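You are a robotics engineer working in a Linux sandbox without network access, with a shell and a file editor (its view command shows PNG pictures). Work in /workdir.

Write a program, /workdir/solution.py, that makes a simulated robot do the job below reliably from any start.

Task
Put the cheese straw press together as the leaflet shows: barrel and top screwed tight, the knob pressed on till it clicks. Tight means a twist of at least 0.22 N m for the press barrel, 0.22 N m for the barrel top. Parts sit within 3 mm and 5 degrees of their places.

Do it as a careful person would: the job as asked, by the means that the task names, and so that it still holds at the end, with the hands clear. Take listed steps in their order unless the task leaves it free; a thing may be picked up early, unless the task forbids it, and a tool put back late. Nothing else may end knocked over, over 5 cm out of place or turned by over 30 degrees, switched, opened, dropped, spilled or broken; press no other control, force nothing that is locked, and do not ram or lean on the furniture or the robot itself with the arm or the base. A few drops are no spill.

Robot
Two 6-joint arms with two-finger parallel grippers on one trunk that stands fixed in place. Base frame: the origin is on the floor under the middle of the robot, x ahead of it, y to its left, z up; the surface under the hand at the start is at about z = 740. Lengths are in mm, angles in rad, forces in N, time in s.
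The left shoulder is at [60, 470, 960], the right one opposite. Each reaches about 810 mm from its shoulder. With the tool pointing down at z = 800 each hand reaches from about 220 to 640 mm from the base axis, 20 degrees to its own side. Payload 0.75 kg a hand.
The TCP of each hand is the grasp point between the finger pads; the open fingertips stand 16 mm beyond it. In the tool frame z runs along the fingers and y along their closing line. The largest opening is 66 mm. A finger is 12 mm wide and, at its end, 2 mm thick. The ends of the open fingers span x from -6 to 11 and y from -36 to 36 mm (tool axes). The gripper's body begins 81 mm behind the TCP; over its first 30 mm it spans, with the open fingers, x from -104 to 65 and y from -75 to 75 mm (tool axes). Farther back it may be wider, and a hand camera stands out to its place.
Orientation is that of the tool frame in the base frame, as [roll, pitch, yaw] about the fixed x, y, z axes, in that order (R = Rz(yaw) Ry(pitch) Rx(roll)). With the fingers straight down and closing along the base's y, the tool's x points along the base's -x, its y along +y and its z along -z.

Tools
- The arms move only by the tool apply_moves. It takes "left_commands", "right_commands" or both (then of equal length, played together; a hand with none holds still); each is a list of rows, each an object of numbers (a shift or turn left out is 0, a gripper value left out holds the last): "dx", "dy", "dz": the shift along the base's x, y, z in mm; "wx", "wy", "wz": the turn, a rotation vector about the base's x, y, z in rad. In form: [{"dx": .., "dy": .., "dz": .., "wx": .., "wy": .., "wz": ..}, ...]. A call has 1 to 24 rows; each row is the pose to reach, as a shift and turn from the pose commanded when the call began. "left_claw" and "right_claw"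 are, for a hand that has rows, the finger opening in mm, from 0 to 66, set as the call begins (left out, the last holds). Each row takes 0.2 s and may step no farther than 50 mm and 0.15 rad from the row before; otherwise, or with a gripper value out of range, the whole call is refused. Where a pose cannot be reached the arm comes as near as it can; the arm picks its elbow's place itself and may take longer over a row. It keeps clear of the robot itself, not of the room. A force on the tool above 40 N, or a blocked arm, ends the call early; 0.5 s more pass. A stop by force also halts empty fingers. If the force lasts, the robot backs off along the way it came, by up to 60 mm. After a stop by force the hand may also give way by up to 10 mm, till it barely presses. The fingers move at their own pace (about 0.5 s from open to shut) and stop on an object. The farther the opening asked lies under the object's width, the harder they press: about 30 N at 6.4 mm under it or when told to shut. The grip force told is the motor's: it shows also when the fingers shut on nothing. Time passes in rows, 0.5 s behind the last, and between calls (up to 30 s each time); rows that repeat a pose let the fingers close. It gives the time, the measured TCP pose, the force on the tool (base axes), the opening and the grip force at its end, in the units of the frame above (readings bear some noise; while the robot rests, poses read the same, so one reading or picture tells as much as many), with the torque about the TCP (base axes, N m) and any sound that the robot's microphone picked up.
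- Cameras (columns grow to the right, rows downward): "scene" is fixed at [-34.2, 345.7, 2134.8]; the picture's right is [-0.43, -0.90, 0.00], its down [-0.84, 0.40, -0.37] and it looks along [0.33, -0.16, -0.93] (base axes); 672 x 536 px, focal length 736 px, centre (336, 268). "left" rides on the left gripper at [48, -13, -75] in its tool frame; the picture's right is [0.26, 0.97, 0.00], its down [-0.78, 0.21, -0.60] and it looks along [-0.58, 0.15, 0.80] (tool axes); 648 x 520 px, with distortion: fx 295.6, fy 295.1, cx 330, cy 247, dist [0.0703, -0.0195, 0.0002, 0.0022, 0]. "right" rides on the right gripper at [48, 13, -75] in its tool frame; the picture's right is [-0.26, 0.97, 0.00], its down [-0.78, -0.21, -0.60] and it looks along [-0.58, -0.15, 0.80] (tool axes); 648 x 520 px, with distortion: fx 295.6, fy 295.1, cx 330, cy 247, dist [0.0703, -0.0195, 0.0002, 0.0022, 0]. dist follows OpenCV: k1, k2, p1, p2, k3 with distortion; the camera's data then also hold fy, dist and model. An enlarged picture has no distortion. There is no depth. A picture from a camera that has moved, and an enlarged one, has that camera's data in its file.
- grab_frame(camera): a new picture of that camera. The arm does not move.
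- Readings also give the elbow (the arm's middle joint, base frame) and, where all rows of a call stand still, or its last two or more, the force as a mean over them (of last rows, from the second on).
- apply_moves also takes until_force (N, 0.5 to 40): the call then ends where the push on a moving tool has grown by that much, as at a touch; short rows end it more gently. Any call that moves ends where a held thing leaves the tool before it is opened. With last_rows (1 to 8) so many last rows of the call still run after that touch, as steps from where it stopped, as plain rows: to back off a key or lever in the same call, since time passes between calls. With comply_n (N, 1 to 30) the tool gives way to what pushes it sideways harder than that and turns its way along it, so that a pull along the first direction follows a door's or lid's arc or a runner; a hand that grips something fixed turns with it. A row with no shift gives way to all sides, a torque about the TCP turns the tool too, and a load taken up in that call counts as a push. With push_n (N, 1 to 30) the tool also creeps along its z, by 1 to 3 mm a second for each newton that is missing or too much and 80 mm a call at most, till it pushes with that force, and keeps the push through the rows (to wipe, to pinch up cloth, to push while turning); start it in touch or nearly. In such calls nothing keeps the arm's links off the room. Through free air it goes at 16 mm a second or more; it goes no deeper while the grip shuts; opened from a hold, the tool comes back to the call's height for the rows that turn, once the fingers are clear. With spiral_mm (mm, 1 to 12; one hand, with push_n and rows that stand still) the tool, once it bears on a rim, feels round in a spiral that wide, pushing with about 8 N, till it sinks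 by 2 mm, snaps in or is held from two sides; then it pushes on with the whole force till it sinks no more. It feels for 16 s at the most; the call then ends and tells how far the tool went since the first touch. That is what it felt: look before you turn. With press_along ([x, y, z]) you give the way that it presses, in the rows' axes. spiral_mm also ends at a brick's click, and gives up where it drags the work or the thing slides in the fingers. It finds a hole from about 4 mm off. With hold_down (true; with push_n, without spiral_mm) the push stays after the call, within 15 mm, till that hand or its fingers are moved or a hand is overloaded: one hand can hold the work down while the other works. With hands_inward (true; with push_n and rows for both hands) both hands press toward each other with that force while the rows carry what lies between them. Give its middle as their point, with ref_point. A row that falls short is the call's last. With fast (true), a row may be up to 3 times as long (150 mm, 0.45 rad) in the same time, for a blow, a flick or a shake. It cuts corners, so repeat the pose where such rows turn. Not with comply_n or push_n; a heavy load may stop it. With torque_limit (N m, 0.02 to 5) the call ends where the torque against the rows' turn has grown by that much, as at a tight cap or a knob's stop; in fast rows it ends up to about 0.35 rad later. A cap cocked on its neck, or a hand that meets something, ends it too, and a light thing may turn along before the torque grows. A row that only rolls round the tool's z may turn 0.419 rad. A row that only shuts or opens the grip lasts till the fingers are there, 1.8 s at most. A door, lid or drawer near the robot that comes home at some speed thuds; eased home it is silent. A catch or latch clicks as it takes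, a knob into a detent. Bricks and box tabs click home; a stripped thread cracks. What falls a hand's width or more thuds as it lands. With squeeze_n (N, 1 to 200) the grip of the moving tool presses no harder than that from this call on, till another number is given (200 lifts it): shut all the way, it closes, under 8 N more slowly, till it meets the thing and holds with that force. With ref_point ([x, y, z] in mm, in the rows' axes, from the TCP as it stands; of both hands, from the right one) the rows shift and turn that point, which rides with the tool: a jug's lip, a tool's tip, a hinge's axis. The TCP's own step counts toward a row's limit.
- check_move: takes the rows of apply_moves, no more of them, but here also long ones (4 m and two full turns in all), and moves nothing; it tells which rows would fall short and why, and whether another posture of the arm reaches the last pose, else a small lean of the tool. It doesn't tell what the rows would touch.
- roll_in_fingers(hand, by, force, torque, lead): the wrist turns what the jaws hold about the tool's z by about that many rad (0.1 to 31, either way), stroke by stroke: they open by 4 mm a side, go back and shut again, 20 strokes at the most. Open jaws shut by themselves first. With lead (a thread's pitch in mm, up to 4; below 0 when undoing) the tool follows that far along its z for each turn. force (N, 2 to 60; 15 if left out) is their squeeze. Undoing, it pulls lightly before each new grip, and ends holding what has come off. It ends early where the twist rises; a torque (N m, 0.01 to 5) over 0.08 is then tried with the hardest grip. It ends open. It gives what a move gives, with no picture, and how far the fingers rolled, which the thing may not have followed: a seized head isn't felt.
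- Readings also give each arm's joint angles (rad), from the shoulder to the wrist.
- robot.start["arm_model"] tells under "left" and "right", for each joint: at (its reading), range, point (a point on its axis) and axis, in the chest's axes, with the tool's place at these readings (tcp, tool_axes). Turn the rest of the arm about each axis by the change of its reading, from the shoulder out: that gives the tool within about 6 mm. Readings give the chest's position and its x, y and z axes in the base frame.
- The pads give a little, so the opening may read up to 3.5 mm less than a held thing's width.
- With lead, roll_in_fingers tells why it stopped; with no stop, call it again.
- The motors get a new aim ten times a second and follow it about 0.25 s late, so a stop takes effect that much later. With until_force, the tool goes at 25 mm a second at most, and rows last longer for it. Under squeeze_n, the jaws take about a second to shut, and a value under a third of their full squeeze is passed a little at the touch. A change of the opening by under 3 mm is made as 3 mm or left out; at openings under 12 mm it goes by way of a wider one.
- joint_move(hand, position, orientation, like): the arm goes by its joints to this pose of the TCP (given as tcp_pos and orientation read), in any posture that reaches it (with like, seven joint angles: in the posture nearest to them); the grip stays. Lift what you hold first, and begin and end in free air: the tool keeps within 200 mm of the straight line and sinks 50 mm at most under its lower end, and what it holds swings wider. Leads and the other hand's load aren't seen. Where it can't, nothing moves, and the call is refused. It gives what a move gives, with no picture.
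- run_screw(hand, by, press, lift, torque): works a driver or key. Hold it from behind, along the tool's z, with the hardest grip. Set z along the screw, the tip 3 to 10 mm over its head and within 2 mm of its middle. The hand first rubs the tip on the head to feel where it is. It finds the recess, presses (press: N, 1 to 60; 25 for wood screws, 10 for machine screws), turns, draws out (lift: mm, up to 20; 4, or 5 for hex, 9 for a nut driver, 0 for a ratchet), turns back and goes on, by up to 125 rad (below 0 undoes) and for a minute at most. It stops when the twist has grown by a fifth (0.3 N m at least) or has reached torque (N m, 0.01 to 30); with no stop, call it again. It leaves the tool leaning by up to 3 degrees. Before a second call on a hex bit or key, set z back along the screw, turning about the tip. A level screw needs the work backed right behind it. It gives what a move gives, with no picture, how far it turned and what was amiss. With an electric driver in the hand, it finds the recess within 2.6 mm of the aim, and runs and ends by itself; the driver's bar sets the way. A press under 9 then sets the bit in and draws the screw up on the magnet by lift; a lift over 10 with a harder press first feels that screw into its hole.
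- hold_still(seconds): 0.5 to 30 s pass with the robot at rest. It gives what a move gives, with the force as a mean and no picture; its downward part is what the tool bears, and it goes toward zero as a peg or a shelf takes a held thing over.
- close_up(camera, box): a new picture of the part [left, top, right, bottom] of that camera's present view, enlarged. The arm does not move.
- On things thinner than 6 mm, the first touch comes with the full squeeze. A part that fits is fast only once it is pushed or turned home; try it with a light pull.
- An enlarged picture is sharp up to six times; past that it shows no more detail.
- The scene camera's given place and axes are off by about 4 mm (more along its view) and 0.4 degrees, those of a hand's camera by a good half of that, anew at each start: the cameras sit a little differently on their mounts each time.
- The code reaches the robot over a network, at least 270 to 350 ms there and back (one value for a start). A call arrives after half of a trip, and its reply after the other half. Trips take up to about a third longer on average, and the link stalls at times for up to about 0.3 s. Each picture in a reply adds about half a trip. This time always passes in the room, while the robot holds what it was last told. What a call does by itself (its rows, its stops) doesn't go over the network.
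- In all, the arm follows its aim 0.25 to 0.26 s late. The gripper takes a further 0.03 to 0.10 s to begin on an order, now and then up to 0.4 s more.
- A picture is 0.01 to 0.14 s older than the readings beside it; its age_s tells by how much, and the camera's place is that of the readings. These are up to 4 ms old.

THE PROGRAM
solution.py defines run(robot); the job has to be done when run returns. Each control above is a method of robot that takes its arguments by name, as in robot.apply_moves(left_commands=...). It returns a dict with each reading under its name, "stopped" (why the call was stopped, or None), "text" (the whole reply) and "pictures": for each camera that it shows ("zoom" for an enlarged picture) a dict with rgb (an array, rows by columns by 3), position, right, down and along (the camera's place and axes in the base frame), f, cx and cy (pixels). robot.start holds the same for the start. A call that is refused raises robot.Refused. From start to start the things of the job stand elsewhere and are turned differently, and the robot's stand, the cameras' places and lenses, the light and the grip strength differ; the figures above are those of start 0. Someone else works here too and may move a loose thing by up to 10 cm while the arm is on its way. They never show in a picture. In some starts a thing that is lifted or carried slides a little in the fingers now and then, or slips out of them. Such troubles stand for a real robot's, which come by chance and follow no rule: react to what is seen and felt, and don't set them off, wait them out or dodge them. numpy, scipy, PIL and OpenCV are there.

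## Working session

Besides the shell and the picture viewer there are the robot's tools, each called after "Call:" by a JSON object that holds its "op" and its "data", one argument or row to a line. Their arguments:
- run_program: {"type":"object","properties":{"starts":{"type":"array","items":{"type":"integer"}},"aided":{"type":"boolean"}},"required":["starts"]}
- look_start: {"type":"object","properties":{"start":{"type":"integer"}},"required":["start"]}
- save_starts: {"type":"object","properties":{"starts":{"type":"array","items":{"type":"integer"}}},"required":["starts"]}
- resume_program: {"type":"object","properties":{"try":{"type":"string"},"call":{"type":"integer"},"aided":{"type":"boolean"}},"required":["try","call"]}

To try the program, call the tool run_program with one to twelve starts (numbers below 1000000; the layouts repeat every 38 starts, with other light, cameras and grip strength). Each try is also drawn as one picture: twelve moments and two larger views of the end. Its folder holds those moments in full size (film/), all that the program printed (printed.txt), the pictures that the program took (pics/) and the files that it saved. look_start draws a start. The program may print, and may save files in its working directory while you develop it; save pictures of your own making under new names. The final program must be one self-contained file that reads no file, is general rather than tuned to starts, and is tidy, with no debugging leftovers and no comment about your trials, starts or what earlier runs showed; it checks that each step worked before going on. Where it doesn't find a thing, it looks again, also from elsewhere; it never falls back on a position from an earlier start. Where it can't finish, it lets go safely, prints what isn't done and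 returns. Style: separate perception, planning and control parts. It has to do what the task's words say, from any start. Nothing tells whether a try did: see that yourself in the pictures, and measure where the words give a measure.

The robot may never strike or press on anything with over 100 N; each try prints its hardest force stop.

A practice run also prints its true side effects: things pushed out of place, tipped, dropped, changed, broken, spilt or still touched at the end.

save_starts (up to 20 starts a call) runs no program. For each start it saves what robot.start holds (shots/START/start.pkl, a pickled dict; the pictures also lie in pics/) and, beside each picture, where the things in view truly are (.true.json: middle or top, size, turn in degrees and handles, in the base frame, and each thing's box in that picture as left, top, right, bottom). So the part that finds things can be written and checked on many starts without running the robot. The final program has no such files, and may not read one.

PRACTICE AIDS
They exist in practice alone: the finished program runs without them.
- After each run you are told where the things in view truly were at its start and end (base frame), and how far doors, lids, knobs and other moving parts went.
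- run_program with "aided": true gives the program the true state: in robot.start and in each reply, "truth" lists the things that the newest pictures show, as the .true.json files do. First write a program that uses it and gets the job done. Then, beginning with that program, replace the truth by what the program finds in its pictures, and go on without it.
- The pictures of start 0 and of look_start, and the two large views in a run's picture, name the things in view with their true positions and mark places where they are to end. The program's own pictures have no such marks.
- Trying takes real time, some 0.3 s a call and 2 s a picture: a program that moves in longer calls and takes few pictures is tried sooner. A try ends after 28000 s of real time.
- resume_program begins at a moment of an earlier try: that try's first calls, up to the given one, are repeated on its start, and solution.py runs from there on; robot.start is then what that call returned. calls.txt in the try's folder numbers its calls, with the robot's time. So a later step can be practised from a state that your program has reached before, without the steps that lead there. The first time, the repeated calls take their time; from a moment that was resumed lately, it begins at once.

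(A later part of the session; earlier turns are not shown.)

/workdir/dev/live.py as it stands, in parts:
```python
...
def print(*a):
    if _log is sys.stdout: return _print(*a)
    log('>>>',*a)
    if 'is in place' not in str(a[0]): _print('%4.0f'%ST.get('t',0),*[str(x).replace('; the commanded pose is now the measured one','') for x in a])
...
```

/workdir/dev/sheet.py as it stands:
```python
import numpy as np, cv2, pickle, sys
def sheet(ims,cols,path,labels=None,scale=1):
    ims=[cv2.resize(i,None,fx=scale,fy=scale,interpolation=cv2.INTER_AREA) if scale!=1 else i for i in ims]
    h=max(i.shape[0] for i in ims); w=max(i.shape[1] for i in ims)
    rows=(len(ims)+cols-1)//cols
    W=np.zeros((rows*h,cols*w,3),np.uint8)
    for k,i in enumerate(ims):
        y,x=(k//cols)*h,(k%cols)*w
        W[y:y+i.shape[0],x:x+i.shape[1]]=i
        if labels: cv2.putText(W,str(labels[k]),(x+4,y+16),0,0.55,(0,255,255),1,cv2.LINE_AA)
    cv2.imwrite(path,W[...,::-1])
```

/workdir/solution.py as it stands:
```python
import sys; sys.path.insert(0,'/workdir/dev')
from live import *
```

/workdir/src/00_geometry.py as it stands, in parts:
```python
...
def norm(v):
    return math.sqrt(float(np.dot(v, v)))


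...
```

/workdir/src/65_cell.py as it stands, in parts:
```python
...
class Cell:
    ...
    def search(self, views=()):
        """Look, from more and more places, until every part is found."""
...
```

```bash
cd /workdir && cat src/70_job.py; cat dev/hand.py; cat dev/build.py
```

```text
# ======================================================================================
# The job
# ======================================================================================

PITCH, THREAD_STIFFNESS = 3.0, 1.0
SNUG, JUST_TIGHT, TIGHT = 0.13, 0.27, 0.32
STROKE, LONG_STEP, SHORT_STEP = 5.8, 0.72, 0.36
MARKERS = ("ring", "barrel", "top")


class Seat:
    """Heights of a part's foot over the ring's: where it enters, where it comes to rest, and where it ends.

    A part that the fingers cannot take all the way in is let go at a greater height.
    """

    def __init__(self, mouth, rest, home, let_go=None):
        self.mouth, self.rest, self.home, self.let_go = mouth, rest, home, let_go or rest


SEATS = {
    "ring": Seat(0.0, 0.0, 0.0),
    "die": Seat(36.0, 13.0, 13.0, let_go=31.0),
    "barrel": Seat(36.0, 34.0, 25.0),
    "plunger": Seat(135.0, 15.5, 15.5),
    "yoke": Seat(135.0, 113.5, 113.5),
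    "top": Seat(167.5, 132.5, 123.5),
    "collar": Seat(179.0, 140.5, 140.5),
    "knob": Seat(179.0, 169.0, 168.0),
}


class Press:
    """The press, built up on its ring in the leaflet's order."""

    def __init__(self, cell):
        self.cell, self.rig, self.parts = cell, cell.rig, cell.world.parts
        self.arm = cell.left
        self.fitted = []
        self.site = None

    @property
    def loose(self):
        return [part for part in self.parts.values() if part not in self.fitted]

    @property
    def height(self):
        return max(SEATS[part.name].home + part.shape.height for part in self.fitted)

    def set_site(self, site):
        self.site = np.array(site)
        for part in self.fitted:
            part.stand_at(self.site + SEATS[part.name].home * UP)

    # ---- where the press stands ----

    def stacks(self, newest):
        """The ways the press may look while it is not known whether its newest part is on, and how far."""
        if newest is None:
            return [self.fitted]
        seat, axes = SEATS[newest.name], np.eye(3) if newest.frame is None else turn_onto(newest.frame[:3, 2], UP) @ newest.frame[:3, :3]
        return [self.fitted] + [self.fitted + [Part(newest.shape, pose(self.site + height * UP, axes))]
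                                for height in {seat.rest, seat.home}]

    def sight(self, reach, newest=None):
        """Correct the site by a picture from where the left hand is; gives the picture, or None if the press is not in it."""
        stacks, fits = self.stacks(newest), []
        markers = [[part for part in stack if part.name in MARKERS][-1] for stack in stacks]
        view = self.rig.look("left", np.vstack([part.rims for part in (markers[0], stacks[-1][-1])]), reach + 8.0)
        for stack, marker in zip(stacks, markers):
            screens = [part for part in (*stack, self.arm.held) if part is not marker and part is not None]
            fits.append(fit_upright(marker, view, screens, reach))
        fit = max(fits, key=merit)
        if merit(fit) < 0.4:
            return None
        self.set_site(np.append(fit.part.at(fit.part.shape.height)[:2], self.site[2]))
        return view

    def look_over(self, newest=None):
        """Look at the press from above with the empty hand, from farther off if it has been moved."""
        height = max(part.rims[:, 2].max() for part in self.stacks(newest)[-1] if part.name != "plunger") - self.site[2]
        for distance, reach in ((170.0, 9.0), (330.0, 125.0), (260.0, 40.0), (400.0, 125.0)):
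            if not self.cell.go_and_see(self.arm, self.site + height * UP, (distance, distance + 60.0)):
                continue
            view = self.sight(reach, newest)
            if view is not None and reach > 20.0:
                self.cell.go_and_see(self.arm, self.site + height * UP, (170.0, 230.0))
                view = self.sight(12.0, newest)
            if view is not None:
                return view
        raise Trouble("the press is not to be seen where it stood")

    def plan_holder(self, site, but=()):
        right = self.cell.right
        return best_aim(right, holder_aims(right.kin, site), self.cell.space(right, 66.0, but), margin=3.0)

    def suits(self, site):
        """Whether both hands can do their work at a site."""
        others = [part for part in self.loose if part.name != "ring"]
        column = site + np.outer(np.arange(5.0, 180.0, 10.0), UP)
        return (DOWN_REACH[0] - 6.0 < level_reach(self.arm.kin, site) < DOWN_REACH[1] + 6.0
                and abs(self.cell.world.board_gap(site)) > 33.0 and level_reach(self.cell.right.kin, site) < 790.0
                and all(part.distance(column).min() > (85.0 if part.rims[:, 2].max() > TABLE_Z + 90.0 else 42.0) for part in others)
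                and self.plan_holder(site, list(self.parts.values())) is not None)

    def found(self):
        """Have the ring stand where the press can be built on it."""
        cell, ring = self.cell, self.parts["ring"]

        def drawback(spot):
            left, right = (level_reach(arm.kin, spot) for arm in cell.arms)
            return 0.015 * (max(0.0, abs(left - 430.0) - 60.0) + max(0.0, abs(right - 720.0) - 40.0)
                            + max(0.0, cell.world.table_low[0] + 180.0 - spot[0]))

        def sites():
            spots = cheapest_first((cost + drawback(spot), spot) for cost, spot in cell.spots_for(ring))
            spots = (entry for entry in spots if self.suits(entry[1] + 15.0 * heading(0.8)) and self.suits(entry[1]))
            return list(itertools.islice(spots, 16))

        for _ in range(6):
            if ring.tilt < 0.1 and self.suits(ring.frame[:3, 3]):
                cell.go_and_see(self.arm, ring.at(ring.shape.height), (160.0, 220.0, 300.0))
                if cell.inspect(self.arm, ring) and ring.tilt < 0.1 and self.suits(ring.frame[:3, 3]):
                    self.fitted = [ring]
                    return self.set_site(ring.frame[:3, 3])
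            elif cell.is_covered(ring, self.loose) or not cell.restand(ring, sites):
                cell.shift_aside(ring, self.loose)
        raise Trouble("the ring cannot be stood where both hands reach it")

    # ---- putting a part on ----

    def present(self, part):
        """Hold the part beside the press, and see how it lies in the fingers and where the press stands."""
        cell, arm, seat = self.cell, self.arm, SEATS[part.name]
        rise = self.height + 12.0 - seat.let_go
        laden, asides = cell.space(arm), {}

        def can_look(aim):
            for lift, side in itertools.product((8.0, 70.0, 130.0), (65.0, -80.0)):
                for joints in postures(arm.kin, shifted(aim.tool, (rise + lift) * UP + side * aim.tool[:3, 1]), arm.joints)[:1]:
                    if laden.clearance([joints])[0] > 16.0:
                        asides[aim.tool.tobytes()] = joints
                        return True
            return False

        aims = list(placing_aims(arm.kin, arm.hold, self.site + seat.let_go * UP, rise * UP))
        for aim in aims if part.shape.wings is not None else ():
            aim.cost += 3.0 * abs((aim.tool @ arm.hold)[:3, 0] @ heading(bearing(cell.right.kin, self.site)))
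        plan = best_aim(arm, aims, cell.space(arm, arm.wide, self.fitted, laden=False), margin=3.0, usable=can_look)
        if plan is None:
            raise Trouble("there is no room to put the %s on" % part.name)
        cell.travel(arm, asides[plan.tool.tobytes()])
        cell.measure_hold(arm)
        if transform(inverse(arm.hold), PAD)[2] < GRIPS[part.name].fitting - 6.0 or arm.hold[2, 2] > -0.96:
            raise Trouble("the %s has shifted too far in the fingers" % part.name)
        if self.sight(9.0) is None and self.sight(30.0) is None:
            raise Trouble("the press is not where it stood")

    def sink(self, tool, seat, feel):
        """Lower the held part from its seat's mouth, given the tool's pose for height 0; False if it jams."""
        arm = self.arm
        for height in np.arange(seat.mouth - 8.0, seat.let_go + 4.0, -30.0):
            goal = shifted(tool, height * UP)
            if arm.advance(goal, -UP) > 4.5 and not (feel and arm.feel_in(goal)):
                return False
        goal, beyond = shifted(tool, seat.let_go * UP), 2.0 * (seat.let_go == seat.rest)
        short = arm.advance(goal, -UP, beyond)
        if short > 1.8:
            short = arm.advance(goal, -UP, beyond + min(short + 1.0, 5.0))
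        return short < np.clip((seat.mouth - seat.let_go) / 2.0, 3.0, 5.5) or (feel and arm.feel_in(goal))

    def put_on(self, part):
        arm, seat = self.arm, SEATS[part.name]
        for attempt in range(3):
            self.present(part)
            tool = upright_tool(arm.tool, arm.hold, self.site)
            clear = shifted(tool, (self.height + 12.0) * UP)
            self.cell.go(arm, arm.joints_for(clear, arm.joints))
            arm.line_up(shifted(tool, (seat.mouth + 5.0) * UP), -UP)
            self.rig.sounds.clear()
            self.cell.check_hold(arm)
            if self.sink(tool, seat, attempt > 0):
                return self.cell.release(arm)
            print("The %s does not go in; trying again." % part.name)
            arm.glide(clear)
        raise Trouble("the %s does not go in" % part.name)

    def height_of(self, part):
        """How high the part's foot is on the press, or None if it does not sit on it straight."""
        seat = SEATS[part.name]
        view = self.look_over(part)
        if part.name == "die":
            height, worth = star_height(pose(self.site), view, np.arange(8.0, 45.0))
            if worth > 0.3:
                part.frame = pose(self.site + (height - 1.0) * UP)
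            return height - 1.0 if worth > 0.3 else None
        fit = fit_on_axis(part.shape, self.site, {seat.rest, seat.home}, view, self.fitted)
        if merit(fit) < 0.33 or norm((fit.part.middle - self.site)[:2]) > 4.0 or fit.part.tilt > 0.1:
            return None
        part.frame = fit.part.frame
        return part.frame[2, 3] - self.site[2]

    # ---- making parts fast ----

    def take_rim(self, part, centred):
        """Grip a part that stands on the press, the wrist wound back for a full stroke.

        Either the wrist's axis lies on the part's, or the middle of the pads does, which holds better.
        """
        arm, grip = self.arm, GRIPS[part.name]
        for attempt in range(3):
            joints = arm.joints_for(pose(part.at(grip.fitting + PAD[2] + 1.5 * attempt), tool_axes(0.0)), arm.resting)
            joints[5] = -arm.kin.sense * STROKE / 2.0
            tool = arm.kin.forward(joints) @ pose([-PAD[0] * centred, 0.0, 0.0])
            if norm((tool - arm.tool)[:3, 3]) > 20.0:
                self.cell.travel(arm, arm.joints_for(shifted(tool, 40.0 * UP), joints), 66.0)
            else:
                arm.follow(joint_path(arm.joints, arm.joints_for(shifted(tool, 12.0 * UP), joints)))
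            arm.line_up(tool, -UP, 1.2)
            if arm.grip(grip.width):
                return
            arm.let_go()
        raise Trouble("the %s cannot be gripped to turn it" % part.name)

    def twist(self, tool, first, last, push):
        """Turn the gripped part on from one angle to another, pushing it down; gives the twist that it then takes."""
        arm = self.arm
        rows = 6 if push > 20.0 or last - first > 0.4 else 3
        arm.bear_down([tool @ pose(axes=rot_z(turn)) for turn in np.linspace(first, last, rows + 1)[1:]], push)
        readings = [-arm.torque @ arm.tool[:3, 2]]
        while np.mean(readings) > SNUG and len(readings) < 3:
            self.rig.call("hold_still", seconds=0.5)
            readings.append(-arm.torque @ arm.tool[:3, 2])
        return float(np.mean(readings))

    def stroke(self, free_turn, push, snug_push):
        """Turn the gripped part as far as the wrist goes, or till it is tight; gives the turn and the greatest twist.

        Past the turn that is surely free, the steps are short.  Where the hand bears down harder once the
        part is snug, the table holds the press against the twist.
        """
        arm = self.arm
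        tool, width, turned, twists = arm.tool, arm.opening, 0.0, [0.0]
        while twists[-1] < TIGHT and min(twists[-5:]) < SNUG and arm.opening > width - 2.5:
            if twists[-1] > SNUG:
                step, force = (TIGHT + 0.06 - twists[-1]) / THREAD_STIFFNESS, snug_push
            else:
                step, force = LONG_STEP if turned + LONG_STEP < free_turn else SHORT_STEP, push
            if turned + step > STROKE:
                break
            twists.append(self.twist(tool, turned, turned + step, force))
            turned += step
        if snug_push > push:
            arm.bear_down([tool @ pose(axes=rot_z(turned + 0.03 * row)) for row in range(4)], 0.0)
        arm.let_go()
        return turned, max(twists)

    def screw(self, part, push, snug_push):
        """Screw a part down stroke by stroke until it is tight, never twisting it back."""
        arm, seat, twists = self.arm, SEATS[part.name], [0.0]
        arm.wide = 66.0
        while len(twists) < 9 and max(twists) < TIGHT and min(twists[-3:]) < JUST_TIGHT:
            self.take_rim(part, twists[-1] > SNUG + 0.06)
            gap = part.frame[2, 3] - self.site[2] - seat.home
            turned, twist = self.stroke(2 * math.pi * (gap - 1.2) / PITCH, push, snug_push)
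            twists.append(twist)
            sunk = min(PITCH * turned / (2 * math.pi), gap)
            guess = Part(part.shape, shifted(part.frame, -sunk * UP))
            fit = fit_upright(guess, self.rig.look("left", guess.rims, 12.0), self.fitted, 9.0, rise=1.0)
            part.frame = fit.part.frame if merit(fit) > 0.33 else guess.frame
            self.set_site(np.append(part.at(part.shape.height)[:2], self.site[2]))
        arm.back_off(UP, STAND_OFF)
        if max(twists) < JUST_TIGHT:
            raise Trouble("the %s does not get tight" % part.name)
        print("The %s is tight at %.2f N m." % (part.name, max(twists)))

    def steady(self):
        """Hold the barrel from the side with the right hand."""
        cell, right = self.cell, self.cell.right
        for _ in range(3):
            plan = self.plan_holder(self.site)
            if plan is not None:
                break
            cell.shift_aside(self.parts["ring"], [part for part in self.loose if part.name != "top"])
        else:
            raise Trouble("the right hand cannot get at the barrel")
        right.wide, barrel = 66.0, self.parts["barrel"]
        cell.travel(right, plan.before, 66.0)
        plan.notes.update(hold=inverse(plan.tool) @ barrel.frame, width=GRIPS["barrel"].width)
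        cell.close_in(barrel, plan, watch=False)

    @property
    def clicked(self):
        return any("snap" in sound or "click" in sound for sound in self.rig.sounds)

    def push_home(self, knob):
        """Press on the knob with shut fingers, harder each time, until it clicks."""
        arm = self.arm
        tool = pose(knob.at(knob.shape.height + FINGERTIP), tool_axes(bearing(arm.kin, self.site)))
        tool = shifted(tool, -PAD[0] * tool[:3, 0])
        self.cell.travel(arm, arm.joints_for(shifted(tool, 30.0 * UP), arm.resting), 0.0)
        arm.line_up(shifted(tool, 6.0 * UP), -UP)
        arm.advance(tool, -UP, 2.0)
        for force in (18.0, 25.0, 30.0, 34.0):
            if not self.clicked:
                arm.bear_down([tool] * 5, force)
        arm.bear_down([tool] * 3, 0.0)
        arm.back_off(UP, STAND_OFF)
        if not self.clicked:
            raise Trouble("the knob does not click")

    def fasten(self, part):
        cell = self.cell
        if part.name == "barrel":
            self.screw(part, 15.0, 33.0)
        elif part.name == "top":
            self.steady()
            try:
                self.screw(part, 5.0, 5.0)
            finally:
                cell.right.held = None
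            cell.release(cell.right)
        elif part.name == "knob" and not self.clicked:
            self.push_home(part)

    # ---- the steps ----

    def add(self, part, again):
        """Put a part on the press and make it fast; after a mishap, first see whether it is on already."""
        cell, seat = self.cell, SEATS[part.name]
        height = self.height_of(part) if again else None
        if height is None or height > seat.rest + 4.0:
            cell.search()
            if len(self.fitted) == 1 and not self.suits(self.site):
                self.fitted = []
                self.found()
            cell.fetch(part, self.loose)
            self.put_on(part)
            height = self.height_of(part)
        if height is None or height > seat.rest + 4.0:
            raise Trouble("the %s does not sit right" % part.name)
        if part.name in ("barrel", "top", "knob"):
            self.fasten(part)
            height = self.height_of(part)
            if height is None or abs(height - seat.home) > 3.5:
                raise Trouble("the %s has not gone home" % part.name)
        self.fitted.append(part)
        self.set_site(self.site)

    def step(self, part):
        for attempt in range(7):
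            try:
                if attempt:
                    self.cell.recover()
                if part.name == "ring":
                    self.cell.search()
                    self.found()
                else:
                    self.add(part, attempt > 0)
                return print("The %s is in place." % part.name)
            except Trouble as trouble:
                print("Trouble with the %s: %s." % (part.name, trouble))
        raise Trouble("the %s could not be put on" % part.name)


def run(robot):
    cell = Cell(robot)
    press = Press(cell)
    try:
        cell.calibrate()
        cell.survey()
        for name in SEATS:
            press.step(cell.world.parts[name])
        print("The press is put together.")
    except (Trouble, robot.Refused) as trouble:
        print("Stopping: %s.  Not done: %s." % (trouble, ", ".join(part.name for part in press.loose)))
        with contextlib.suppress(Trouble, robot.Refused):
            cell.recover()
    for arm in cell.arms:
        with contextlib.suppress(Trouble, robot.Refused):
            cell.rest(arm)
from live import *
from builtins import print
from sheet import sheet
V=pickle.load(open('runs/034_start0/v.pkl','rb')); ims=[]; labs=[]
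for v in V:
    T=v.t; s=transform(inverse(T),v.eye); s[2]=0; s=unit(s); side=np.cross(s,UP)
    zz,uu=np.meshgrid(np.arange(-270,30,0.5),np.arange(-125,125,0.5))
    P=transform(T,uu[...,None]*side+zz[...,None]*UP); im=sample(v.rgb,v.project(P)); im=(255*(im/255.)**0.6).astype(np.uint8)
    to=lambda p:v.on_plane(v.project(p),T[:3,3],T[:3,:3]@s)
    for b in hand_balls('right',30) if len(sys.argv)>1 else ():
        q=transform(inverse(T),to(transform(T,b[:3]))); cv2.circle(im,(int((q[2]+270)*2),int((q@side+125)*2)),int(b[3]*2),(0,255,0),1,cv2.LINE_AA)
    for z in range(-250,21,25): cv2.line(im,((z+270)*2,0),((z+270)*2,500 if z%50==0 and len(sys.argv)<2 else 10),(255,255,0),1); cv2.putText(im,str(z),((z+270)*2+2,22),0,0.4,(255,0,0))
    for u in range(-100,101,25): cv2.line(im,(0,(u+125)*2),(600 if u%50==0 and len(sys.argv)<2 else 10,(u+125)*2),(255,255,0),1); cv2.putText(im,str(u),(12,(u+125)*2-2),0,0.4,(255,0,0))
    ims.append(im); labs.append('down=%.1f,%.1f'%tuple(side[:2]))
sheet(ims,3,'/tmp/s.png',labs,scale=0.85)
import glob,re,sys
s=''.join(open(f).read().rstrip('\n')+'\n\n\n' for f in sorted(glob.glob('/workdir/src/*.py'))).rstrip('\n')+'\n'
out=sys.argv[1] if len(sys.argv)>1 else '/workdir/solution.py'
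compile(s,out,'exec'); open(out,'w').write(s); print(out,len(s.splitlines()),'lines')
```

```bash
cd /workdir && cat dev/live.py; cat dev/stub.py; cat dev/lg.sh; ls runs | tail -30; head -c 1500 runs/031_start39/log.txt
```

```text
"""Dev harness: src + cached calibration + comparisons with truth."""
import sys,glob,pickle,time,os,traceback
for _f in sorted(glob.glob('/workdir/src/*.py')): exec(compile(open(_f).read(),_f,'exec'))
np.set_printoptions(precision=1,suppress=True,linewidth=220)
_run=run; _print=print; TR={}; ST={}; CACHE=True
_log=open('log.txt','w',buffering=1) if '/runs/' in os.getcwd() else sys.stdout
def log(*a): _print('%4.0f #%d'%(ST.get('t',0),ST.get('n',0)),*a,file=_log)
def print(*a):
    if _log is sys.stdout: return _print(*a)
    log('>>>',*a)
    if 'is in place' not in str(a[0]): _print('%4.0f'%ST.get('t',0),*[str(x).replace('; the commanded pose is now the measured one','') for x in a])
def key(S): return '%.1f_%.1f'%(S['left_tcp_pos'][0],S['pictures']['scene']['position'][0])
class Spy:
    def __init__(s,r): s.r=r; s.start=r.start; s.Refused=r.Refused
    def __getattr__(s,n):
        f=getattr(s.r,n)
        def g(**k):
            r=f(**k); ST['n']=ST.get('n',0)+1; ST['t']=r.get('time',ST.get('t',0))
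            if 'truth' in r and r['pictures']: ST['now']={t['name'].split()[-1]:t for t in r['truth']}; TR.update(ST['now'])
            ex=[l for l in r['text'].split('\n') if l.startswith('heard')]
            if ex or r.get('stopped'): log('   !!',ex,(r.get('stopped') or '')[:70],r.get('left_tcp_pos'),r.get('right_tcp_pos'))
            return r
        return g
def vs(part):
    t=ST.get('now',{}).get(part.name)
    if t is None: return ''
    return 'err %s tilt %.1f/%s'%(part.middle-t['centre'],math.degrees(part.tilt),t['tilt'])
def snap(tag,fit):
    if not fit.views: return
    v=fit.views[0]; im=v.rgb.copy(); P,T,W=outline(v,fit.part,fit.part.shape.size/20,fit.screens)
    for x in v.project(P)+fit.slips[0]: cv2.circle(im,tuple((x*16).round().astype(int)),14,(0,255,0),-1,cv2.LINE_AA,4)
    cv2.imwrite('f%03d_%s_%s.jpg'%(ST.get('n',0),tag,fit.part.name),im[...,::-1])
def _vstate(v):
    d=dict(v.__dict__,_shades={},_grain={}); d['rgb']=cv2.imencode('.jpg',v.rgb,[1,97,cv2.IMWRITE_JPEG_SAMPLING_FACTOR,cv2.IMWRITE_JPEG_SAMPLING_FACTOR_444])[1]; return d
def _vset(v,d): v.__dict__.update(d); v.rgb=cv2.imdecode(d['rgb'],1)
View.__getstate__=_vstate; View.__setstate__=_vset
def _shape(n): return SHAPES[n]
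Shape.__reduce__=lambda s:(_shape,(s.name,))
def keep(name,a,k):
    os.makedirs('fits',exist_ok=True); nm=a[0].name if hasattr(a[0],'name') else 'x'
    pickle.dump((name,a,k,ST.get('now')),open('fits/%03d_%s_%s.pkl'%(ST.get('n',0),name,nm),'wb'))
def wrapf(name):
    f=globals()[name]
    def g(*a,**k):
        if _log is not sys.stdout: keep(name,a,k)
        t=time.process_time(); r=f(*a,**k)
        if _log is sys.stdout: return r
        if r is None: log(name,a[0].name,'None',ST.get('now',{}).get(a[0].name,{}).get('centre'),a[0].middle)
        else: log(name,r.part.name,'%.2f/%.2f'%(r.score,merit(r)),r.part.frame[:3,3],vs(r.part),'%.1fs'%(time.process_time()-t)); snap(name,r)
        return r
    globals()[name]=g
for _n in ('refit','fit_upright','fit_on_axis','fit_held'): wrapf(_n)
_st=is_still_there
def is_still_there(part,view,screens):
    keep('still',(part,view,screens),{}); fit=Fit(part,[view],pose_spread(2.0,0.05,0.05),screens).settle(ROUGH_REACHES[4:]); r=_st(part,view,screens)
    log('  still',part.name,r,'%.2f'%merit(fit),fit.part.at(part.shape.bulk)-part.at(part.shape.bulk)); return r
_fp=find_parts
def find_parts(names,views,world,area=None):
    r=_fp(names,views,world,area); log('find',names,' '.join('%s %.2f %s %.0f;'%(n,merit(f),f.part.middle.round(),math.degrees(f.part.tilt)) for n,f in r.items())); return r
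def wrapm(cls,name,after=None,before=None):
    f=getattr(cls,name)
    def g(s,*a,**k):
        if before: before(s,*a)
        t=time.process_time(); r=f(s,*a,**k)
        if after: after(s,r,time.process_time()-t,*a)
        return r
    setattr(cls,name,g)
def state(a): return 'F %s Mz %.2f op %.1f'%(a.force,a.torque[2],a.opening)
wrapm(Arm,'line_up',lambda s,r,t,goal,*a:log('  line_up',s.hand,(s.tool-goal)[:3,3],state(s)))
wrapm(Arm,'advance',lambda s,r,t,goal,*a:log('  advance',s.hand,'z %.0f'%goal[2,3],(s.tool-goal)[:3,3],np.array(a[1:2]),state(s)))
wrapm(Arm,'grip',lambda s,r,t,w:log('  grip',s.hand,r,s.opening,w,'N',s.rig.reply[s.hand+'_finger_force']))
wrapm(Arm,'feel_in',lambda s,r,t,w:log('  feel_in',r))
wrapm(Press,'twist',lambda s,r,t,tool,a,b,p:log('  twist %.1f push %.0f -> %.2f'%(b,p,r),(s.arm.tool-tool)[:3,3],state(s.arm)))
wrapm(Press,'push_home',lambda s,r,t,f:log('  push_home',s.clicked))
wrapm(Cell,'measure_hold',lambda s,r,t,a:log('  hold',a.hand,transform(inverse(a.hold),PAD),'lean %.1f'%math.degrees(angle_between(a.hold[:3,2],-UP))))
def _plan(name):
    def after(s,r,t,part,*a): log(name,part.name,None if r is None else '%s %.1f %s %s'%(r.arm.hand,r.cost,np.array(r.notes['kind']),r.before),'%.1fs'%t)
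    wrapm(Cell,name,after)
_plan('plan_fitting_grasp'); _plan('plan_any_grasp'); _plan('plan_moving_grasp')
for _n in ('look_closely','stand','lay_down','hand_over','shift_aside','recover'): wrapm(Cell,_n,before=lambda s,*a,_n=_n:log(_n))
def errors_of(k):
    a=inverse(k.read_stand)@k.stand; b=inverse(k.read_mount)@k.mount
    return np.r_[k.offset,a[:3,3],rotation_vector(a),b[:3,3],rotation_vector(b)]
_cal=Cell.calibrate
def _calibrate(s):
    p='/workdir/dev/cal/%s.pkl'%key(s.rig.robot.start)
    if CACHE and os.path.exists(p):
        c=pickle.load(open(p,'rb'))
        for a in s.arms: a.kin.set_errors(c[a.hand])
        s.rig.scene_error=c['scene']; s.place_leaflet(c['page'])
    else:
        _cal(s); pickle.dump(dict({a.hand:errors_of(a.kin) for a in s.arms},scene=s.rig.scene_error,page=s.page),open(p,'wb'))
Cell.calibrate=_calibrate
def run(robot):
    try: _run(Spy(robot))
    except Exception: print(traceback.format_exc())
    import resource; print('cpu %.0f calls %d MB %d'%(time.process_time(),ST['n'],resource.getrusage(0).ru_maxrss/1024))
import sys; sys.path.insert(0,'/workdir/dev')
from live import *
#!/bin/bash
# lg.sh RUN START from to [regex-to-drop]
awk -v a=${3:-0} -v b=${4:-99999} '$1>=a && $1<=b' /workdir/runs/$1_start$2/log.txt | grep -Ev "${5:-line_up|twist .* -> -?0\.0}" | sed -E 's/ +/ /g; s/\[ /[/g; s/ 0\.[0-9]s$//' | cut -c1-${W:-150}
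027_start7
027_start8
027_start9
028_start6
029_start10
029_start11
029_start12
029_start13
029_start14
029_start15
029_start16
029_start7
030_start10
030_start11
030_start16
030_start17
030_start18
030_start19
030_start44
030_start45
031_start10
031_start38
031_start39
031_start40
031_start41
031_start42
031_start43
031_start46
032_start39
034_start0
 194 #80 find ['ring', 'die', 'barrel', 'plunger', 'yoke', 'top', 'collar', 'knob'] yoke 0.77 [337. 138. 744.] 1; collar 0.73 [ 311. -227.  758.] 2; top 0.68 [ 375. -115.  756.] 1; ring 0.66 [495. 121. 757.] 0; die 0.62 [449.  45. 745.] 0; knob 0.58 [590.  51. 754.] 0; plunger 0.57 [ 625. -190.  821.] 0; barrel 0.52 [571. 497. 805.] 0;
 194 #80 plan_moving_grasp ring left 0.6 [ 0. 26.  0.] [ 0.7  0.9  0.9 -0.1  1.3  0. ] 0.1s
 214 #82 refit ring 0.59/0.59 [494.5 120.4 739.7] err [ 3.3  1.4 -0.3] tilt 0.8/0 0.4s
 214 #82 plan_moving_grasp ring left 0.2 [ 0. 26.  0.] [ 0.7  0.9  0.9 -0.1  1.3  0. ] 0.1s
 219 #84   line_up left [-0.4  0.6 -0.8] F [ 0.1 -0.3  1.7] Mz 0.03 op 66.0
 219 #85   still ring True 0.65 [ 0.3 -0.3  0. ]
 222 #86   advance left z 775 [-0.9  0.7 -2.2] [] F [ 1.4 -1.2  1.2] Mz -0.02 op 66.0
 224 #87   grip left True 58.0 58.6 N 33.5
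 226 #88 stand
 226 #89 fit_held ring 0.65/0.65 [493.2 119.3 783.8] err [ 3.2  1.3 -0.2] tilt 0.2/0 0.0s
 226 #89   hold left [-1.2  0.8 23.3] lean 0.5
 230 #91 fit_held ring 0.63/0.63 [358.6  50.9 782.8] err [ 3.7 -0.  -0.2] tilt 0.3/0 0.0s
 230 #91   hold left [-1.2  0.8 23.2] lean 0.5
 233 #92   line_up left [ 0.1  1.1 -0.8] F [ 0.2 -0.2  0.6] Mz -0.03 op 58.0
 235 #93   advance left z 771 [0.7 0.7 0.6] [1.5] F [-0.2  0.7  5.4] Mz 0.07 op 58.0
 240 #97 refit ring 0.68/0.68 [359.4  51.6 739.3] err [ 3.3  0.6 -0.7] tilt 0.3/0 0.5s
 240 #97 >>> The ring is in place.
 240 #97 plan_fitting_grasp die left 0.3 [ 0. 14.  0.] [ 0.9  1.
```

```bash
cd /workdir && cat src/45_finding.py
```

```text
# ======================================================================================
# Perception: finding the table, the boards and the parts
# ======================================================================================

MAP_STEP = 4.0
GOOD_FIT, SURE_FIT, POOR_FIT = 0.55, 0.48, 0.3
ROUGH_REACHES = (4.0, 4.0, 3.0, 3.0, 2.0, 2.0, 1.4, 1.0, 0.7, 0.5)


def ramp(values, none, full):
    return np.clip((values - none) / (full - none), 0.0, 1.0)


def tint(shades, colour):
    """How much shades, taken relative to the table's wood, look like a colour."""
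    light, red, blue = np.moveaxis(shades, -1, 0)
    if colour == "wood":
        return ramp(np.hypot(red, blue), 0.22, 0.12)
    if colour == "copper":
        return ramp(red, 0.1, 0.25) * ramp(red, 1.0, 0.8) * ramp(blue, 0.17, 0.07) * ramp(red + blue, -0.05, 0.1)
    if colour == "red":
        return ramp(red, 0.3, 0.6) * ramp(blue + 0.2 * red, 0.12, 0.24)
    if colour == "brass":
        return ramp(blue, -0.08, -0.2) * ramp(red + blue, 0.1, -0.05)
    grey = ramp(0.75 * blue - 0.65 * red, 0.05, 0.2) * ramp(red, 0.08, 0.0)
    return grey * {"white": ramp(light, -0.35, 0.05), "black": ramp(light, -0.15, -0.4), "steel": 1.0}[colour]


def table_grid(height, low=(160.0, -700.0), high=(900.0, 1000.0), step=MAP_STEP):
    x, y = np.meshgrid(np.arange(low[0], high[0], step), np.arange(low[1], high[1], step), indexing="ij")
    return np.stack([x, y, np.full(x.shape, height)], axis=-1)


def shades_at(view, points, blur):
    level = level_for(blur * view.scale_at(points.reshape(-1, 3).mean(axis=0)))
    return sample(view.shades(level), view.project(points) / 2.0 ** level)


def wood_shades(views):
    """The shades of the table's wood, as each camera shows them."""
    grid = table_grid(TABLE_Z, (300.0, -300.0), (700.0, 640.0), 12.0)
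    samples = {}
    for view in views:
        samples.setdefault(view.camera, []).append(shades_at(view, grid, 2.0)[view.sees(grid)])
    return {camera: np.median(np.concatenate(found), axis=0) for camera, found in samples.items()}


def table_map(views, grid, measure, behind=None):
    """The mean over the views of a measure of their shades, on a level grid, and where none sees it."""
    total, count = np.zeros(grid.shape[:2]), np.zeros(grid.shape[:2])
    for view in views:
        seen = view.sees(grid)
        if behind is not None:
            seen &= behind(view.eye + (grid - view.eye) * (view.eye[2] - TABLE_Z) / (view.eye[2] - grid[0, 0, 2]))
        if seen.any():
            level = level_for(2.0 * view.scale_at(grid[seen].mean(axis=0)))
            total[seen] += measure(sample(view.shades(level), view.project(grid) / 2.0 ** level)[seen] - view.wood)
            count += seen
    return (total / np.maximum(count, 1.0)).astype(np.float32), count == 0


def find_table(views):
    """The near right and far left corners of what there is to use of the table: where its wood ends."""
    grid = table_grid(TABLE_Z)
    wood, unseen = table_map(views, grid, lambda shades: tint(shades, "wood"))
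    votes = np.where(unseen, -0.05, wood - 0.5)
    x, y = grid[:, 0, 0], grid[0, :, 1]
    across = np.cumsum(votes[x > 300.0].sum(axis=0))
    right, left = y[across[y < 0.0].argmin()], y[across.argmax()]
    front = x[np.cumsum(votes[:, (y > right) & (y < left)].sum(axis=1))[x < 400.0].argmin()]
    return np.array([front, right]), np.array([x[-1], left])


def find_boards(views, world):
    """Rectangles of the boards' size that are paler and yellower than the table round them."""
    grid = table_grid(TABLE_Z + BOARD_SIZE[2])
    pale, unseen = table_map(views, grid, lambda shades: np.clip(
        shades[..., 0] - 2.0 * (shades[..., 1] + shades[..., 2]), -0.6, 0.6) * tint(shades, "wood"))
    pale[unseen] = 0.0
    slopes = [np.clip(cv2.Sobel(pale, cv2.CV_32F, *order, scale=0.125), -0.05, 0.05) for order in ((0, 1), (1, 0))]
    offsets = table_grid(0.0, (-200.0, -200.0), (201.0, 201.0))
    turns = np.radians(np.arange(0.0, 180.0, 1.5))
    best, best_turn = np.zeros(pale.shape, np.float32), np.zeros(pale.shape)
    for turn in turns:
        inside = ramp(Block(pose(axes=rot_z(turn)), BOARD_SIZE + 100.0 * UP).distance(offsets), 4.0, -4.0)
        kernels = np.gradient(inside.astype(np.float32))
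        score = sum(cv2.filter2D(slope, -1, kernel, borderType=cv2.BORDER_CONSTANT) for slope, kernel in zip(slopes, kernels))
        best_turn[score > best] = turn
        best = np.maximum(best, score)
    boards = []
    best[~world.on_table(grid, 60.0)] = 0.0
    while best.max() > 5.0 and len(boards) < 2:
        spot = np.unravel_index(best.argmax(), best.shape)
        boards.append(Block(pose(grid[spot] - UP * BOARD_SIZE[2] / 2.0, rot_z(best_turn[spot])), BOARD_SIZE))
        best[boards[-1].distance(grid) < 115.0] = 0.0
    return boards


def colour_spots(views, world, shape, height, area):
    """Places on a level grid where a patch of the part's colour and size stands out, the clearest first."""
    grid = table_grid(height, *area)
    share, _ = table_map(views, grid, lambda shades: tint(shades, shape.colour), lambda behind: world.on_table(behind, 6.0))
    blur = max(shape.radius / 1.5, shape.span / 2.2) / MAP_STEP
    patch = cv2.GaussianBlur(share, (0, 0), blur) - 0.7 * cv2.GaussianBlur(share, (0, 0), 2.5 * blur)
    peaks = (patch == cv2.dilate(patch, np.ones((9, 9)))) & (patch > max(0.03, 0.2 * patch.max()))
    return grid[peaks][np.argsort(-patch[peaks])]


def lying_poses(shape, tilt, spot, floor):
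    """The ways in which a part can lie at this tilt with its coloured middle over a spot."""
    if abs(math.sin(tilt)) > 0.1:
        turns = np.linspace(0.0, 2 * math.pi, int(max(10.0, 0.8 * shape.size)), endpoint=False)
    else:
        turns = np.linspace(0.0, math.pi, 1 if shape.wings is None else 18, endpoint=False)
    for turn in turns:
        axes = rot_z(turn) @ rot_y(tilt)
        foot = spot - axes[:, 2] * shape.bulk
        yield pose([foot[0], foot[1], floor - (shape.rims @ axes[2]).min()], axes)


def best_views(views, points, count):
    """The views that show some points best, from as many different places as there are."""
    centre = points.mean(axis=0)
    worth = np.array([view.sees(points).mean() ** 2 * min(view.scale_at(centre), 2.5) ** 0.5 for view in views])
    chosen = []
    while len(chosen) < count and worth.max() > 0.1:
        chosen.append(views[worth.argmax()])
        worth *= [norm(view.eye - chosen[-1].eye) > 5.0 for view in views]
    return chosen


def likeness(part, views, shifts, blur, screens=()):
    """How well the edges and the colour in the views go with a part, for each of some shifts."""
    edges, colours, length, count = np.zeros(len(shifts)), np.zeros(len(shifts)), 0.0, 0
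    for view in views:
        points, tangents, weights = outline(view, part, part.shape.size / 7.0, screens)
        faces = transform(part.frame, part.shape.faces(transform(inverse(part.frame), view.eye)))
        faces = faces[view.sees(faces, screens)]
        if len(points):
            across = in_picture(view, points, tangents)[1]
            level = level_for(blur * view.scale_at(part.middle))
            grain = sample(view.grain(level), view.project(points + shifts[:, None]) / 2.0 ** level, cv2.BORDER_CONSTANT)
            edges += (grain[..., 0] * (across[:, 0] ** 2 - across[:, 1] ** 2)
                      + grain[..., 1] * 2.0 * across[:, 0] * across[:, 1]) @ weights
            length += weights.sum()
        if len(faces):
            colours += tint(shades_at(view, faces + shifts[:, None], 0.7) - view.wood, part.shape.colour).sum(axis=1)
            count += len(faces)
    return edges / (length + 12.0), (colours + 3.0) / (count + 4.0)


def level_shifts(reach, step):
    return np.array([(x, y, 0.0) for x in np.arange(-reach, reach + 0.1, step) for y in np.arange(-reach, reach + 0.1, step)])


def slide_onto(part, views, shifts, blur, screens=()):
    """The part at that shift which goes best with the views, and how well it does."""
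    edges, colours = likeness(part, views, shifts, blur, screens)
    worth = edges + 0.25 * colours
    return float(worth.max()), Part(part.shape, shifted(part.frame, shifts[worth.argmax()]))


def merit(fit):
    """How sure a fit is, from 0 to about 1, by its edges and its colour."""
    colour = likeness(fit.part, fit.views, np.zeros((1, 3)), 1.0, fit.screens)[1][0]
    needed = 0.25 if fit.part.shape.colour == "steel" else 0.6
    return fit.score * (0.4 + 0.6 * min(1.0, colour / needed))


def fits_at(shape, spot, tilts, views, world, screens=()):
    """Fits of a part near a spot, from the most promising ways for it to lie."""
    around = spot + np.array(list(itertools.product((-1.0, 0.0, 1.0), repeat=3))) * [0.6 * shape.size, 0.6 * shape.size, 10.0]
    views = best_views(views, around, 5)
    reach = 9.0 if shape.height < 100.0 and shape.wings is None else 24.0
    shifts = level_shifts(9.0 if shape.name == "plunger" else reach, 3.0)
    for tilt in tilts if views else ():
        guesses = sorted((slide_onto(Part(shape, frame), views[:3], shifts, 2.5, screens) + (floor,)
                          for floor in world.floors(spot, 8.0 + 2.0 * shape.size * abs(math.sin(tilt)))
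                          for frame in lying_poses(shape, tilt, spot, floor)), key=lambda guess: -guess[0])
        tried = []
        for worth, part, floor in guesses:
            if worth < max(0.25, 0.75 * guesses[0][0]) or len(tried) == 3:
                break
            if all(floor != other or norm(difference(frame, part.frame)[3:]) > 0.5 for frame, other in tried):
                tried.append((part.frame, floor))
                yield Fit(part, views, pose_spread(5.0, 0.15, 0.15), screens, floor=floor).settle(ROUGH_REACHES)


def evidence(fit):
    """Of fits to the same thing, the one that explains the most edges is the true one; most things stand."""
    return fit.seen ** 0.3 * (merit(fit) - 0.2) * (1.2 if fit.part.tilt < 0.4 else 1.0)


def polished(fit, tries=6):
    """The best of some fits that begin a little aside of a given one."""
    random, shape = np.random.default_rng(0), fit.part.shape
    spread = pose_spread(3.0, 0.1, 0.1)
    for _ in range(tries):
        pivot = pose(fit.part.at(shape.bulk))
        jolt = nudge(random.normal(size=6) * ([0.8] * 3 + [2.0 / shape.size] * 3))
        other = Fit(Part(shape, pivot @ jolt @ inverse(pivot) @ fit.part.frame), fit.views, spread, fit.screens, floor=fit.floor)
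        fit = max(fit, other.settle(ROUGH_REACHES[-5:]), key=lambda each: each.score)
    return fit


def best_fit(fits):
    best = max(fits, key=evidence, default=None)
    return polished(best) if best is not None and 0.2 < merit(best) < 0.62 else best


def overlaps(part, others):
    core = np.array([part.at(part.shape.bulk)])
    return any(other.distance(core)[0] < 0.0 for other in others)


def find_parts(names, views, world, area=None):
    """The best fit for each of the named parts that the views show, no two in one place."""
    area = area or (world.table_low - 20.0, world.table_high)
    taken = [part for part in world.parts.values() if part.frame is not None and part.name not in names]
    found = []
    for shape in (SHAPES[name] for name in names):
        searches = [[(spot, tilts) for spot in colour_spots(views, world, shape, TABLE_Z + height, area)[:6]]
                    for height, tilts in ([(100.0, shape.rests[:2]), (28.0, shape.rests)] if shape.name == "barrel"
                                          else [(17.0, shape.rests)])]
        for spot, tilts in filter(None, itertools.chain(*itertools.zip_longest(*searches))):
            fit = best_fit(fit for fit in fits_at(shape, spot, tilts, views, world) if not overlaps(fit.part, taken))
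            if fit is not None:
                found.append(fit)
                if merit(fit) > GOOD_FIT:
                    break
    result = {}
    for fit in sorted(found, key=merit, reverse=True):
        if fit.part.name not in result and merit(fit) > POOR_FIT and not overlaps(fit.part, taken):
            result[fit.part.name] = fit
            taken.append(fit.part)
    return result


def star_height(frame, view, heights):
    """The height on a die's axis about which the view is most like a six-pointed star, and how much so."""
    turns = np.arange(48) * math.pi / 24.0
    circles = np.arange(5.0, 8.6, 0.7)[:, None, None] * np.stack([np.cos(turns), np.sin(turns), 0.0 * turns], axis=1)
    aside = unit(np.cross(transform(inverse(frame), view.eye), UP))

    def starriness(height, off):
        shades = shades_at(view, transform(frame, circles + height * UP + off * aside), 0.3).mean(axis=0)
        waves = np.sum(np.abs(np.fft.rfft(shades, axis=0)) ** 2, axis=1)
        return waves[6] / (waves[2:12].sum() + 0.3)

    worth, height = max((starriness(height, off), height) for height in heights for off in (-1.2, -0.6, 0.0, 0.6, 1.2))
    return height, worth


def finished(fit):
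    return fit.settle((0.5, 0.35, 0.35), fit.part.shape.size / 25.0)


def refit(part, views, world, screens=()):
    """A closer fit of a loose part that is about where it was; None if the views do not show it there."""
    lowest = part.rims[:, 2].min()
    floor = min(world.floors(part.middle, 1e3), key=lambda z: abs(z - lowest)) if lowest < TABLE_Z + 22.0 else None
    again = Fit(part, views, pose_spread(5.0, 0.1, 0.1), screens, floor=floor).settle(ROUGH_REACHES)
    fit = best_fit([again, *fits_at(part.shape, part.at(part.shape.bulk), part.shape.rests, views, world, screens)])
    if fit.score < 0.42 or merit(fit) < 0.28:
        return None
    if part.name == "die":
        height, worth = star_height(fit.part.frame, views[-1], np.arange(-4.0, 17.0))
        if worth > 0.25 and height > part.shape.height / 2.0:
            fit = Fit(Part(part.shape, fit.part.turned_over), views, pose_spread(1.0, 0.03), screens, floor=fit.floor)
    return finished(fit)


def is_still_there(part, view, screens):
    fit = Fit(part, [view], pose_spread(2.0, 0.05, 0.05), screens).settle(ROUGH_REACHES[4:])
    return merit(fit) > 0.28 and norm(fit.part.at(part.shape.bulk) - part.at(part.shape.bulk)) < 5.0


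def fit_upright(part, view, screens, reach, rise=0.7, lean=0.003):
    """The fit of a part that stands within a reach of its pose, about as high and as straight."""
    found = part
    for far, step in ((reach, 3.0), (6.0, 1.5)) if reach > 20.0 else ((reach, 1.5),):
        moved = [Part(screen.shape, shifted(screen.frame, found.middle - part.middle)) for screen in screens]
        found = slide_onto(found, [view], level_shifts(far, step), step, moved)[1]
    return finished(Fit(found, [view], pose_spread([2.0, 2.0, rise], lean, 0.05), moved).settle(ROUGH_REACHES[3:]))


def fit_on_axis(shape, foot, heights, view, screens):
    """The fit of a part that stands over a point, at about one of some heights."""
    guesses = [slide_onto(Part(shape, frame), [view], level_shifts(1.5, 1.5), 1.5, screens)
               for height in heights for frame in lying_poses(shape, 0.0, foot, foot[2] + height)]
    fits = [Fit(part, [view], pose_spread([1.5, 1.5, 4.0], 0.04, 0.1), screens).settle(ROUGH_REACHES[3:])
            for _, part in sorted(guesses, key=lambda guess: -guess[0])[:2]]
    return finished(max(fits, key=lambda fit: fit.score))


def fit_held(part, view):
    """The fit of a part in the fingers, where it may have slid, or swung about the line between the pads."""
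    axes, pad = view.tool[:3, :3], transform(view.tool, PAD)
    spread = pose_spread([2.0, 0.7, 2.0], [0.015, 0.05], 0.03, axes)
    fit = Fit(part, [view], spread, pivot=pad).settle(ROUGH_REACHES[4:])
    if fit.score < 0.55:
        shifts = table_grid(0.0, (-12.0, -12.0), (12.1, 12.1 + 0.2 * part.shape.height), 1.5).reshape(-1, 3)[:, [0, 2, 1]] @ axes.T
        for swings in (np.linspace(-0.2, 0.2, 9), np.linspace(-1.3, 1.3, 45)):
            guesses = [slide_onto(Part(part.shape, pose(pad, rotation(axes[:, 1] * swing)) @ shifted(part.frame, -pad)),
                                  [view], shifts, 1.0) for swing in swings]
            for _, guess in sorted(guesses, key=lambda guess: -guess[0])[:3]:
                other = Fit(guess, [view], spread, pivot=pad).settle(ROUGH_REACHES[4:])
                fit = other if other.score > fit.score + 0.04 and other.seen > 0.3 * fit.seen else fit
            if fit.score > 0.45:
                break
    return finished(fit)


def least_seen(views, world, hint, tried):
    """The place on the table where another look is most needed, near a hint if there is one."""
    grid = table_grid(TABLE_Z + 15.0, world.table_low + 30.0, (760.0, world.table_high[1] - 30.0), 20.0)
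    seen = np.zeros(grid.shape[:2], np.float32)
    for view in views:
        seen += view.sees(grid) * (0.6 if view.camera == "scene" else 1.0)
    need = cv2.GaussianBlur(0.3 ** seen * (world.leaflet.distance(grid) > 0.0), (0, 0), 2.5)
    for spot in tried:
        need = need * (1.0 - 0.95 * np.exp(-np.sum((grid - spot)[..., :2] ** 2, axis=-1) / 110.0 ** 2))
    centre, spread = ((450.0, 200.0), 600.0) if hint is None else (hint[:2], 250.0)
    need = need / (1.0 + np.sum((grid[..., :2] - centre) ** 2, axis=-1) / spread ** 2)
    return grid[np.unravel_index(need.argmax(), need.shape)]
```

```bash
cd /workdir && cat > /tmp/st.py <<'E'
import re,glob,numpy as np
R=[]
for f in sorted(glob.glob('runs/0[23][0-9]_start*/log.txt')):
    if int(f[5:8])<27: continue
    for l in open(f):
        m=re.search(r'line_up (\w+) \[(.*?)\] F \[(.*?)\]',l)
        if m: R.append((f[5:-8],l.split()[0],m[1],np.array(m[2].split(),float),np.array(m[3].split(),float)))
F=np.array([np.linalg.norm(r[4]) for r in R]); print(len(R),np.percentile(F,[50,90,99,100]))
for r in sorted(R,key=lambda r:-np.linalg.norm(r[4]))[:14]: print(*r)
print()
for r in sorted(R,key=lambda r:-np.linalg.norm(r[3]))[:10]: print(*r)
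E
python /tmp/st.py; dev/lg.sh 031 38 480 530 'xxx'
```

```text
971 [ 2.18403297  6.48845128  9.87633008 21.78370951]
031_start39 946 right [-5.5  9.4 21.7] [-7.5 -3.2 20.2]
030_start17 343 left [ 0.5  0.  -0.4] [  5.5 -12.4   1. ]
030_start18 393 left [ 0.   0.2 -0.8] [ 7.8 -7.6  2.7]
027_start3 370 right [-0.2 -0.7 -0.7] [ 5.8  9.4 -0.4]
030_start18 683 left [-0.6 -0.3 -1.6] [-8.6  6.5  0.9]
030_start11 523 left [ 0.3  0.  -0.7] [ 6.9 -7.6  1.9]
031_start10 588 left [0.5 0.6 1.2] [ 8.  -6.1  2. ]
027_start7 355 right [-0.3 -0.6 -0.5] [-8.3 -5.9 -0.9]
031_start40 596 left [ 0.2 -0.1 -0.3] [ 8.  -6.1  1.8]
029_start7 368 right [ 0.2  0.2 -1.9] [-8.2 -5.5 -0.6]
029_start7 512 right [ 0.1 -0.5 -1.2] [-9.1 -3.8  0.4]
031_start40 670 left [-0.5  0.  -0.5] [-8.3  4.7  1.7]
030_start18 329 right [-0.   1.  -0.5] [-7.5 -5.6 -0.4]
031_start39 541 left [-0.2  0.4 -1. ] [ 5.1 -7.7  1.5]

031_start39 946 right [-5.5  9.4 21.7] [-7.5 -3.2 20.2]
031_start10 686 right [1.4 2.  6.6] [ 8.6  2.2 -2.4]
031_start40 558 right [ 0.4 -0.4 -6. ] [1.2 2.9 1. ]
030_start11 71 left [ 0.2 -0.6 -5.6] [ 0.8 -0.5  1.6]
029_start10 395 right [-0.9 -3.3 -4.3] [-2.8 -4.5  1.5]
031_start43 1057 right [2.9 2.1 3.2] [2.4 3.3 1.6]
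027_start8 810 left [ 1.8 -1.1  2.4] [-0.8  0.5  1.4]
031_start41 674 left [-0.1  1.4 -2.5] [-2.1  4.1  1.3]
027_start4 829 left [-2.1  1.2 -1.3] [-2.7  1.1  1.1]
029_start7 998 left [-0.1 -2.5  1. ] [-2.4  1.   2.4]
 488 #202 line_up left [0.9 -0.3 -0.3] F [0.7 0.1 1.6] Mz -0.02 op 65.5
 490 #203 grip left True 47.0 48.2 N 31.8
 494 #206 twist 0.4 push 15 -> 0.16 [-1.1 0.8 -1.1] F [3.8 -2.2 12.4] Mz 0.13 op 46.8
 500 #209 twist 0.6 push 33 -> 0.30 [-3.3 0.9 -2.7] F [5.6 -4.3 31. ] Mz 0.25 op 46.8
 505 #212 twist 0.7 push 33 -> 0.23 [-4.1 0.6 -2.6] F [-1.2 -0.3 26.6] Mz 0.19 op 46.8
 507 #213 !! [] stopped in row 8 (left hand): the force on the tool passed its limit a [449.0, 168.0, 871.6] [207.5, -657.7, 1080.2]
 507 #213 >>> Trouble with the barrel: the left hand was stopped: stopped in row 8 (left hand): the force on the tool passed its limit at 41 N (the re
 507 #213 recover
 520 #219 fit_upright ring 0.18/0.13 [463.9 155.5 738.9] err [13.8 -9.5 -1.1] tilt 0.0/0
 520 #219 fit_upright barrel 0.72/0.72 [450.5 165.1 762.9] err [0.5 0.1 -2.1] tilt 0.1/0
 520 #219 fit_upright barrel 0.39/0.39 [448.6 167.5 770.9] err [-1.5 2.6 5.9] tilt 0.1/0
 520 #219 fit_on_axis barrel 0.72/0.72 [450.1 165.1 762.5] err [0.2 0.2 -2.5] tilt 0.1/0
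 530 #222 line_up left [0.1 -0.5 0.6] F [0.7 -0.1 1.9] Mz -0.04 op 65.9
```

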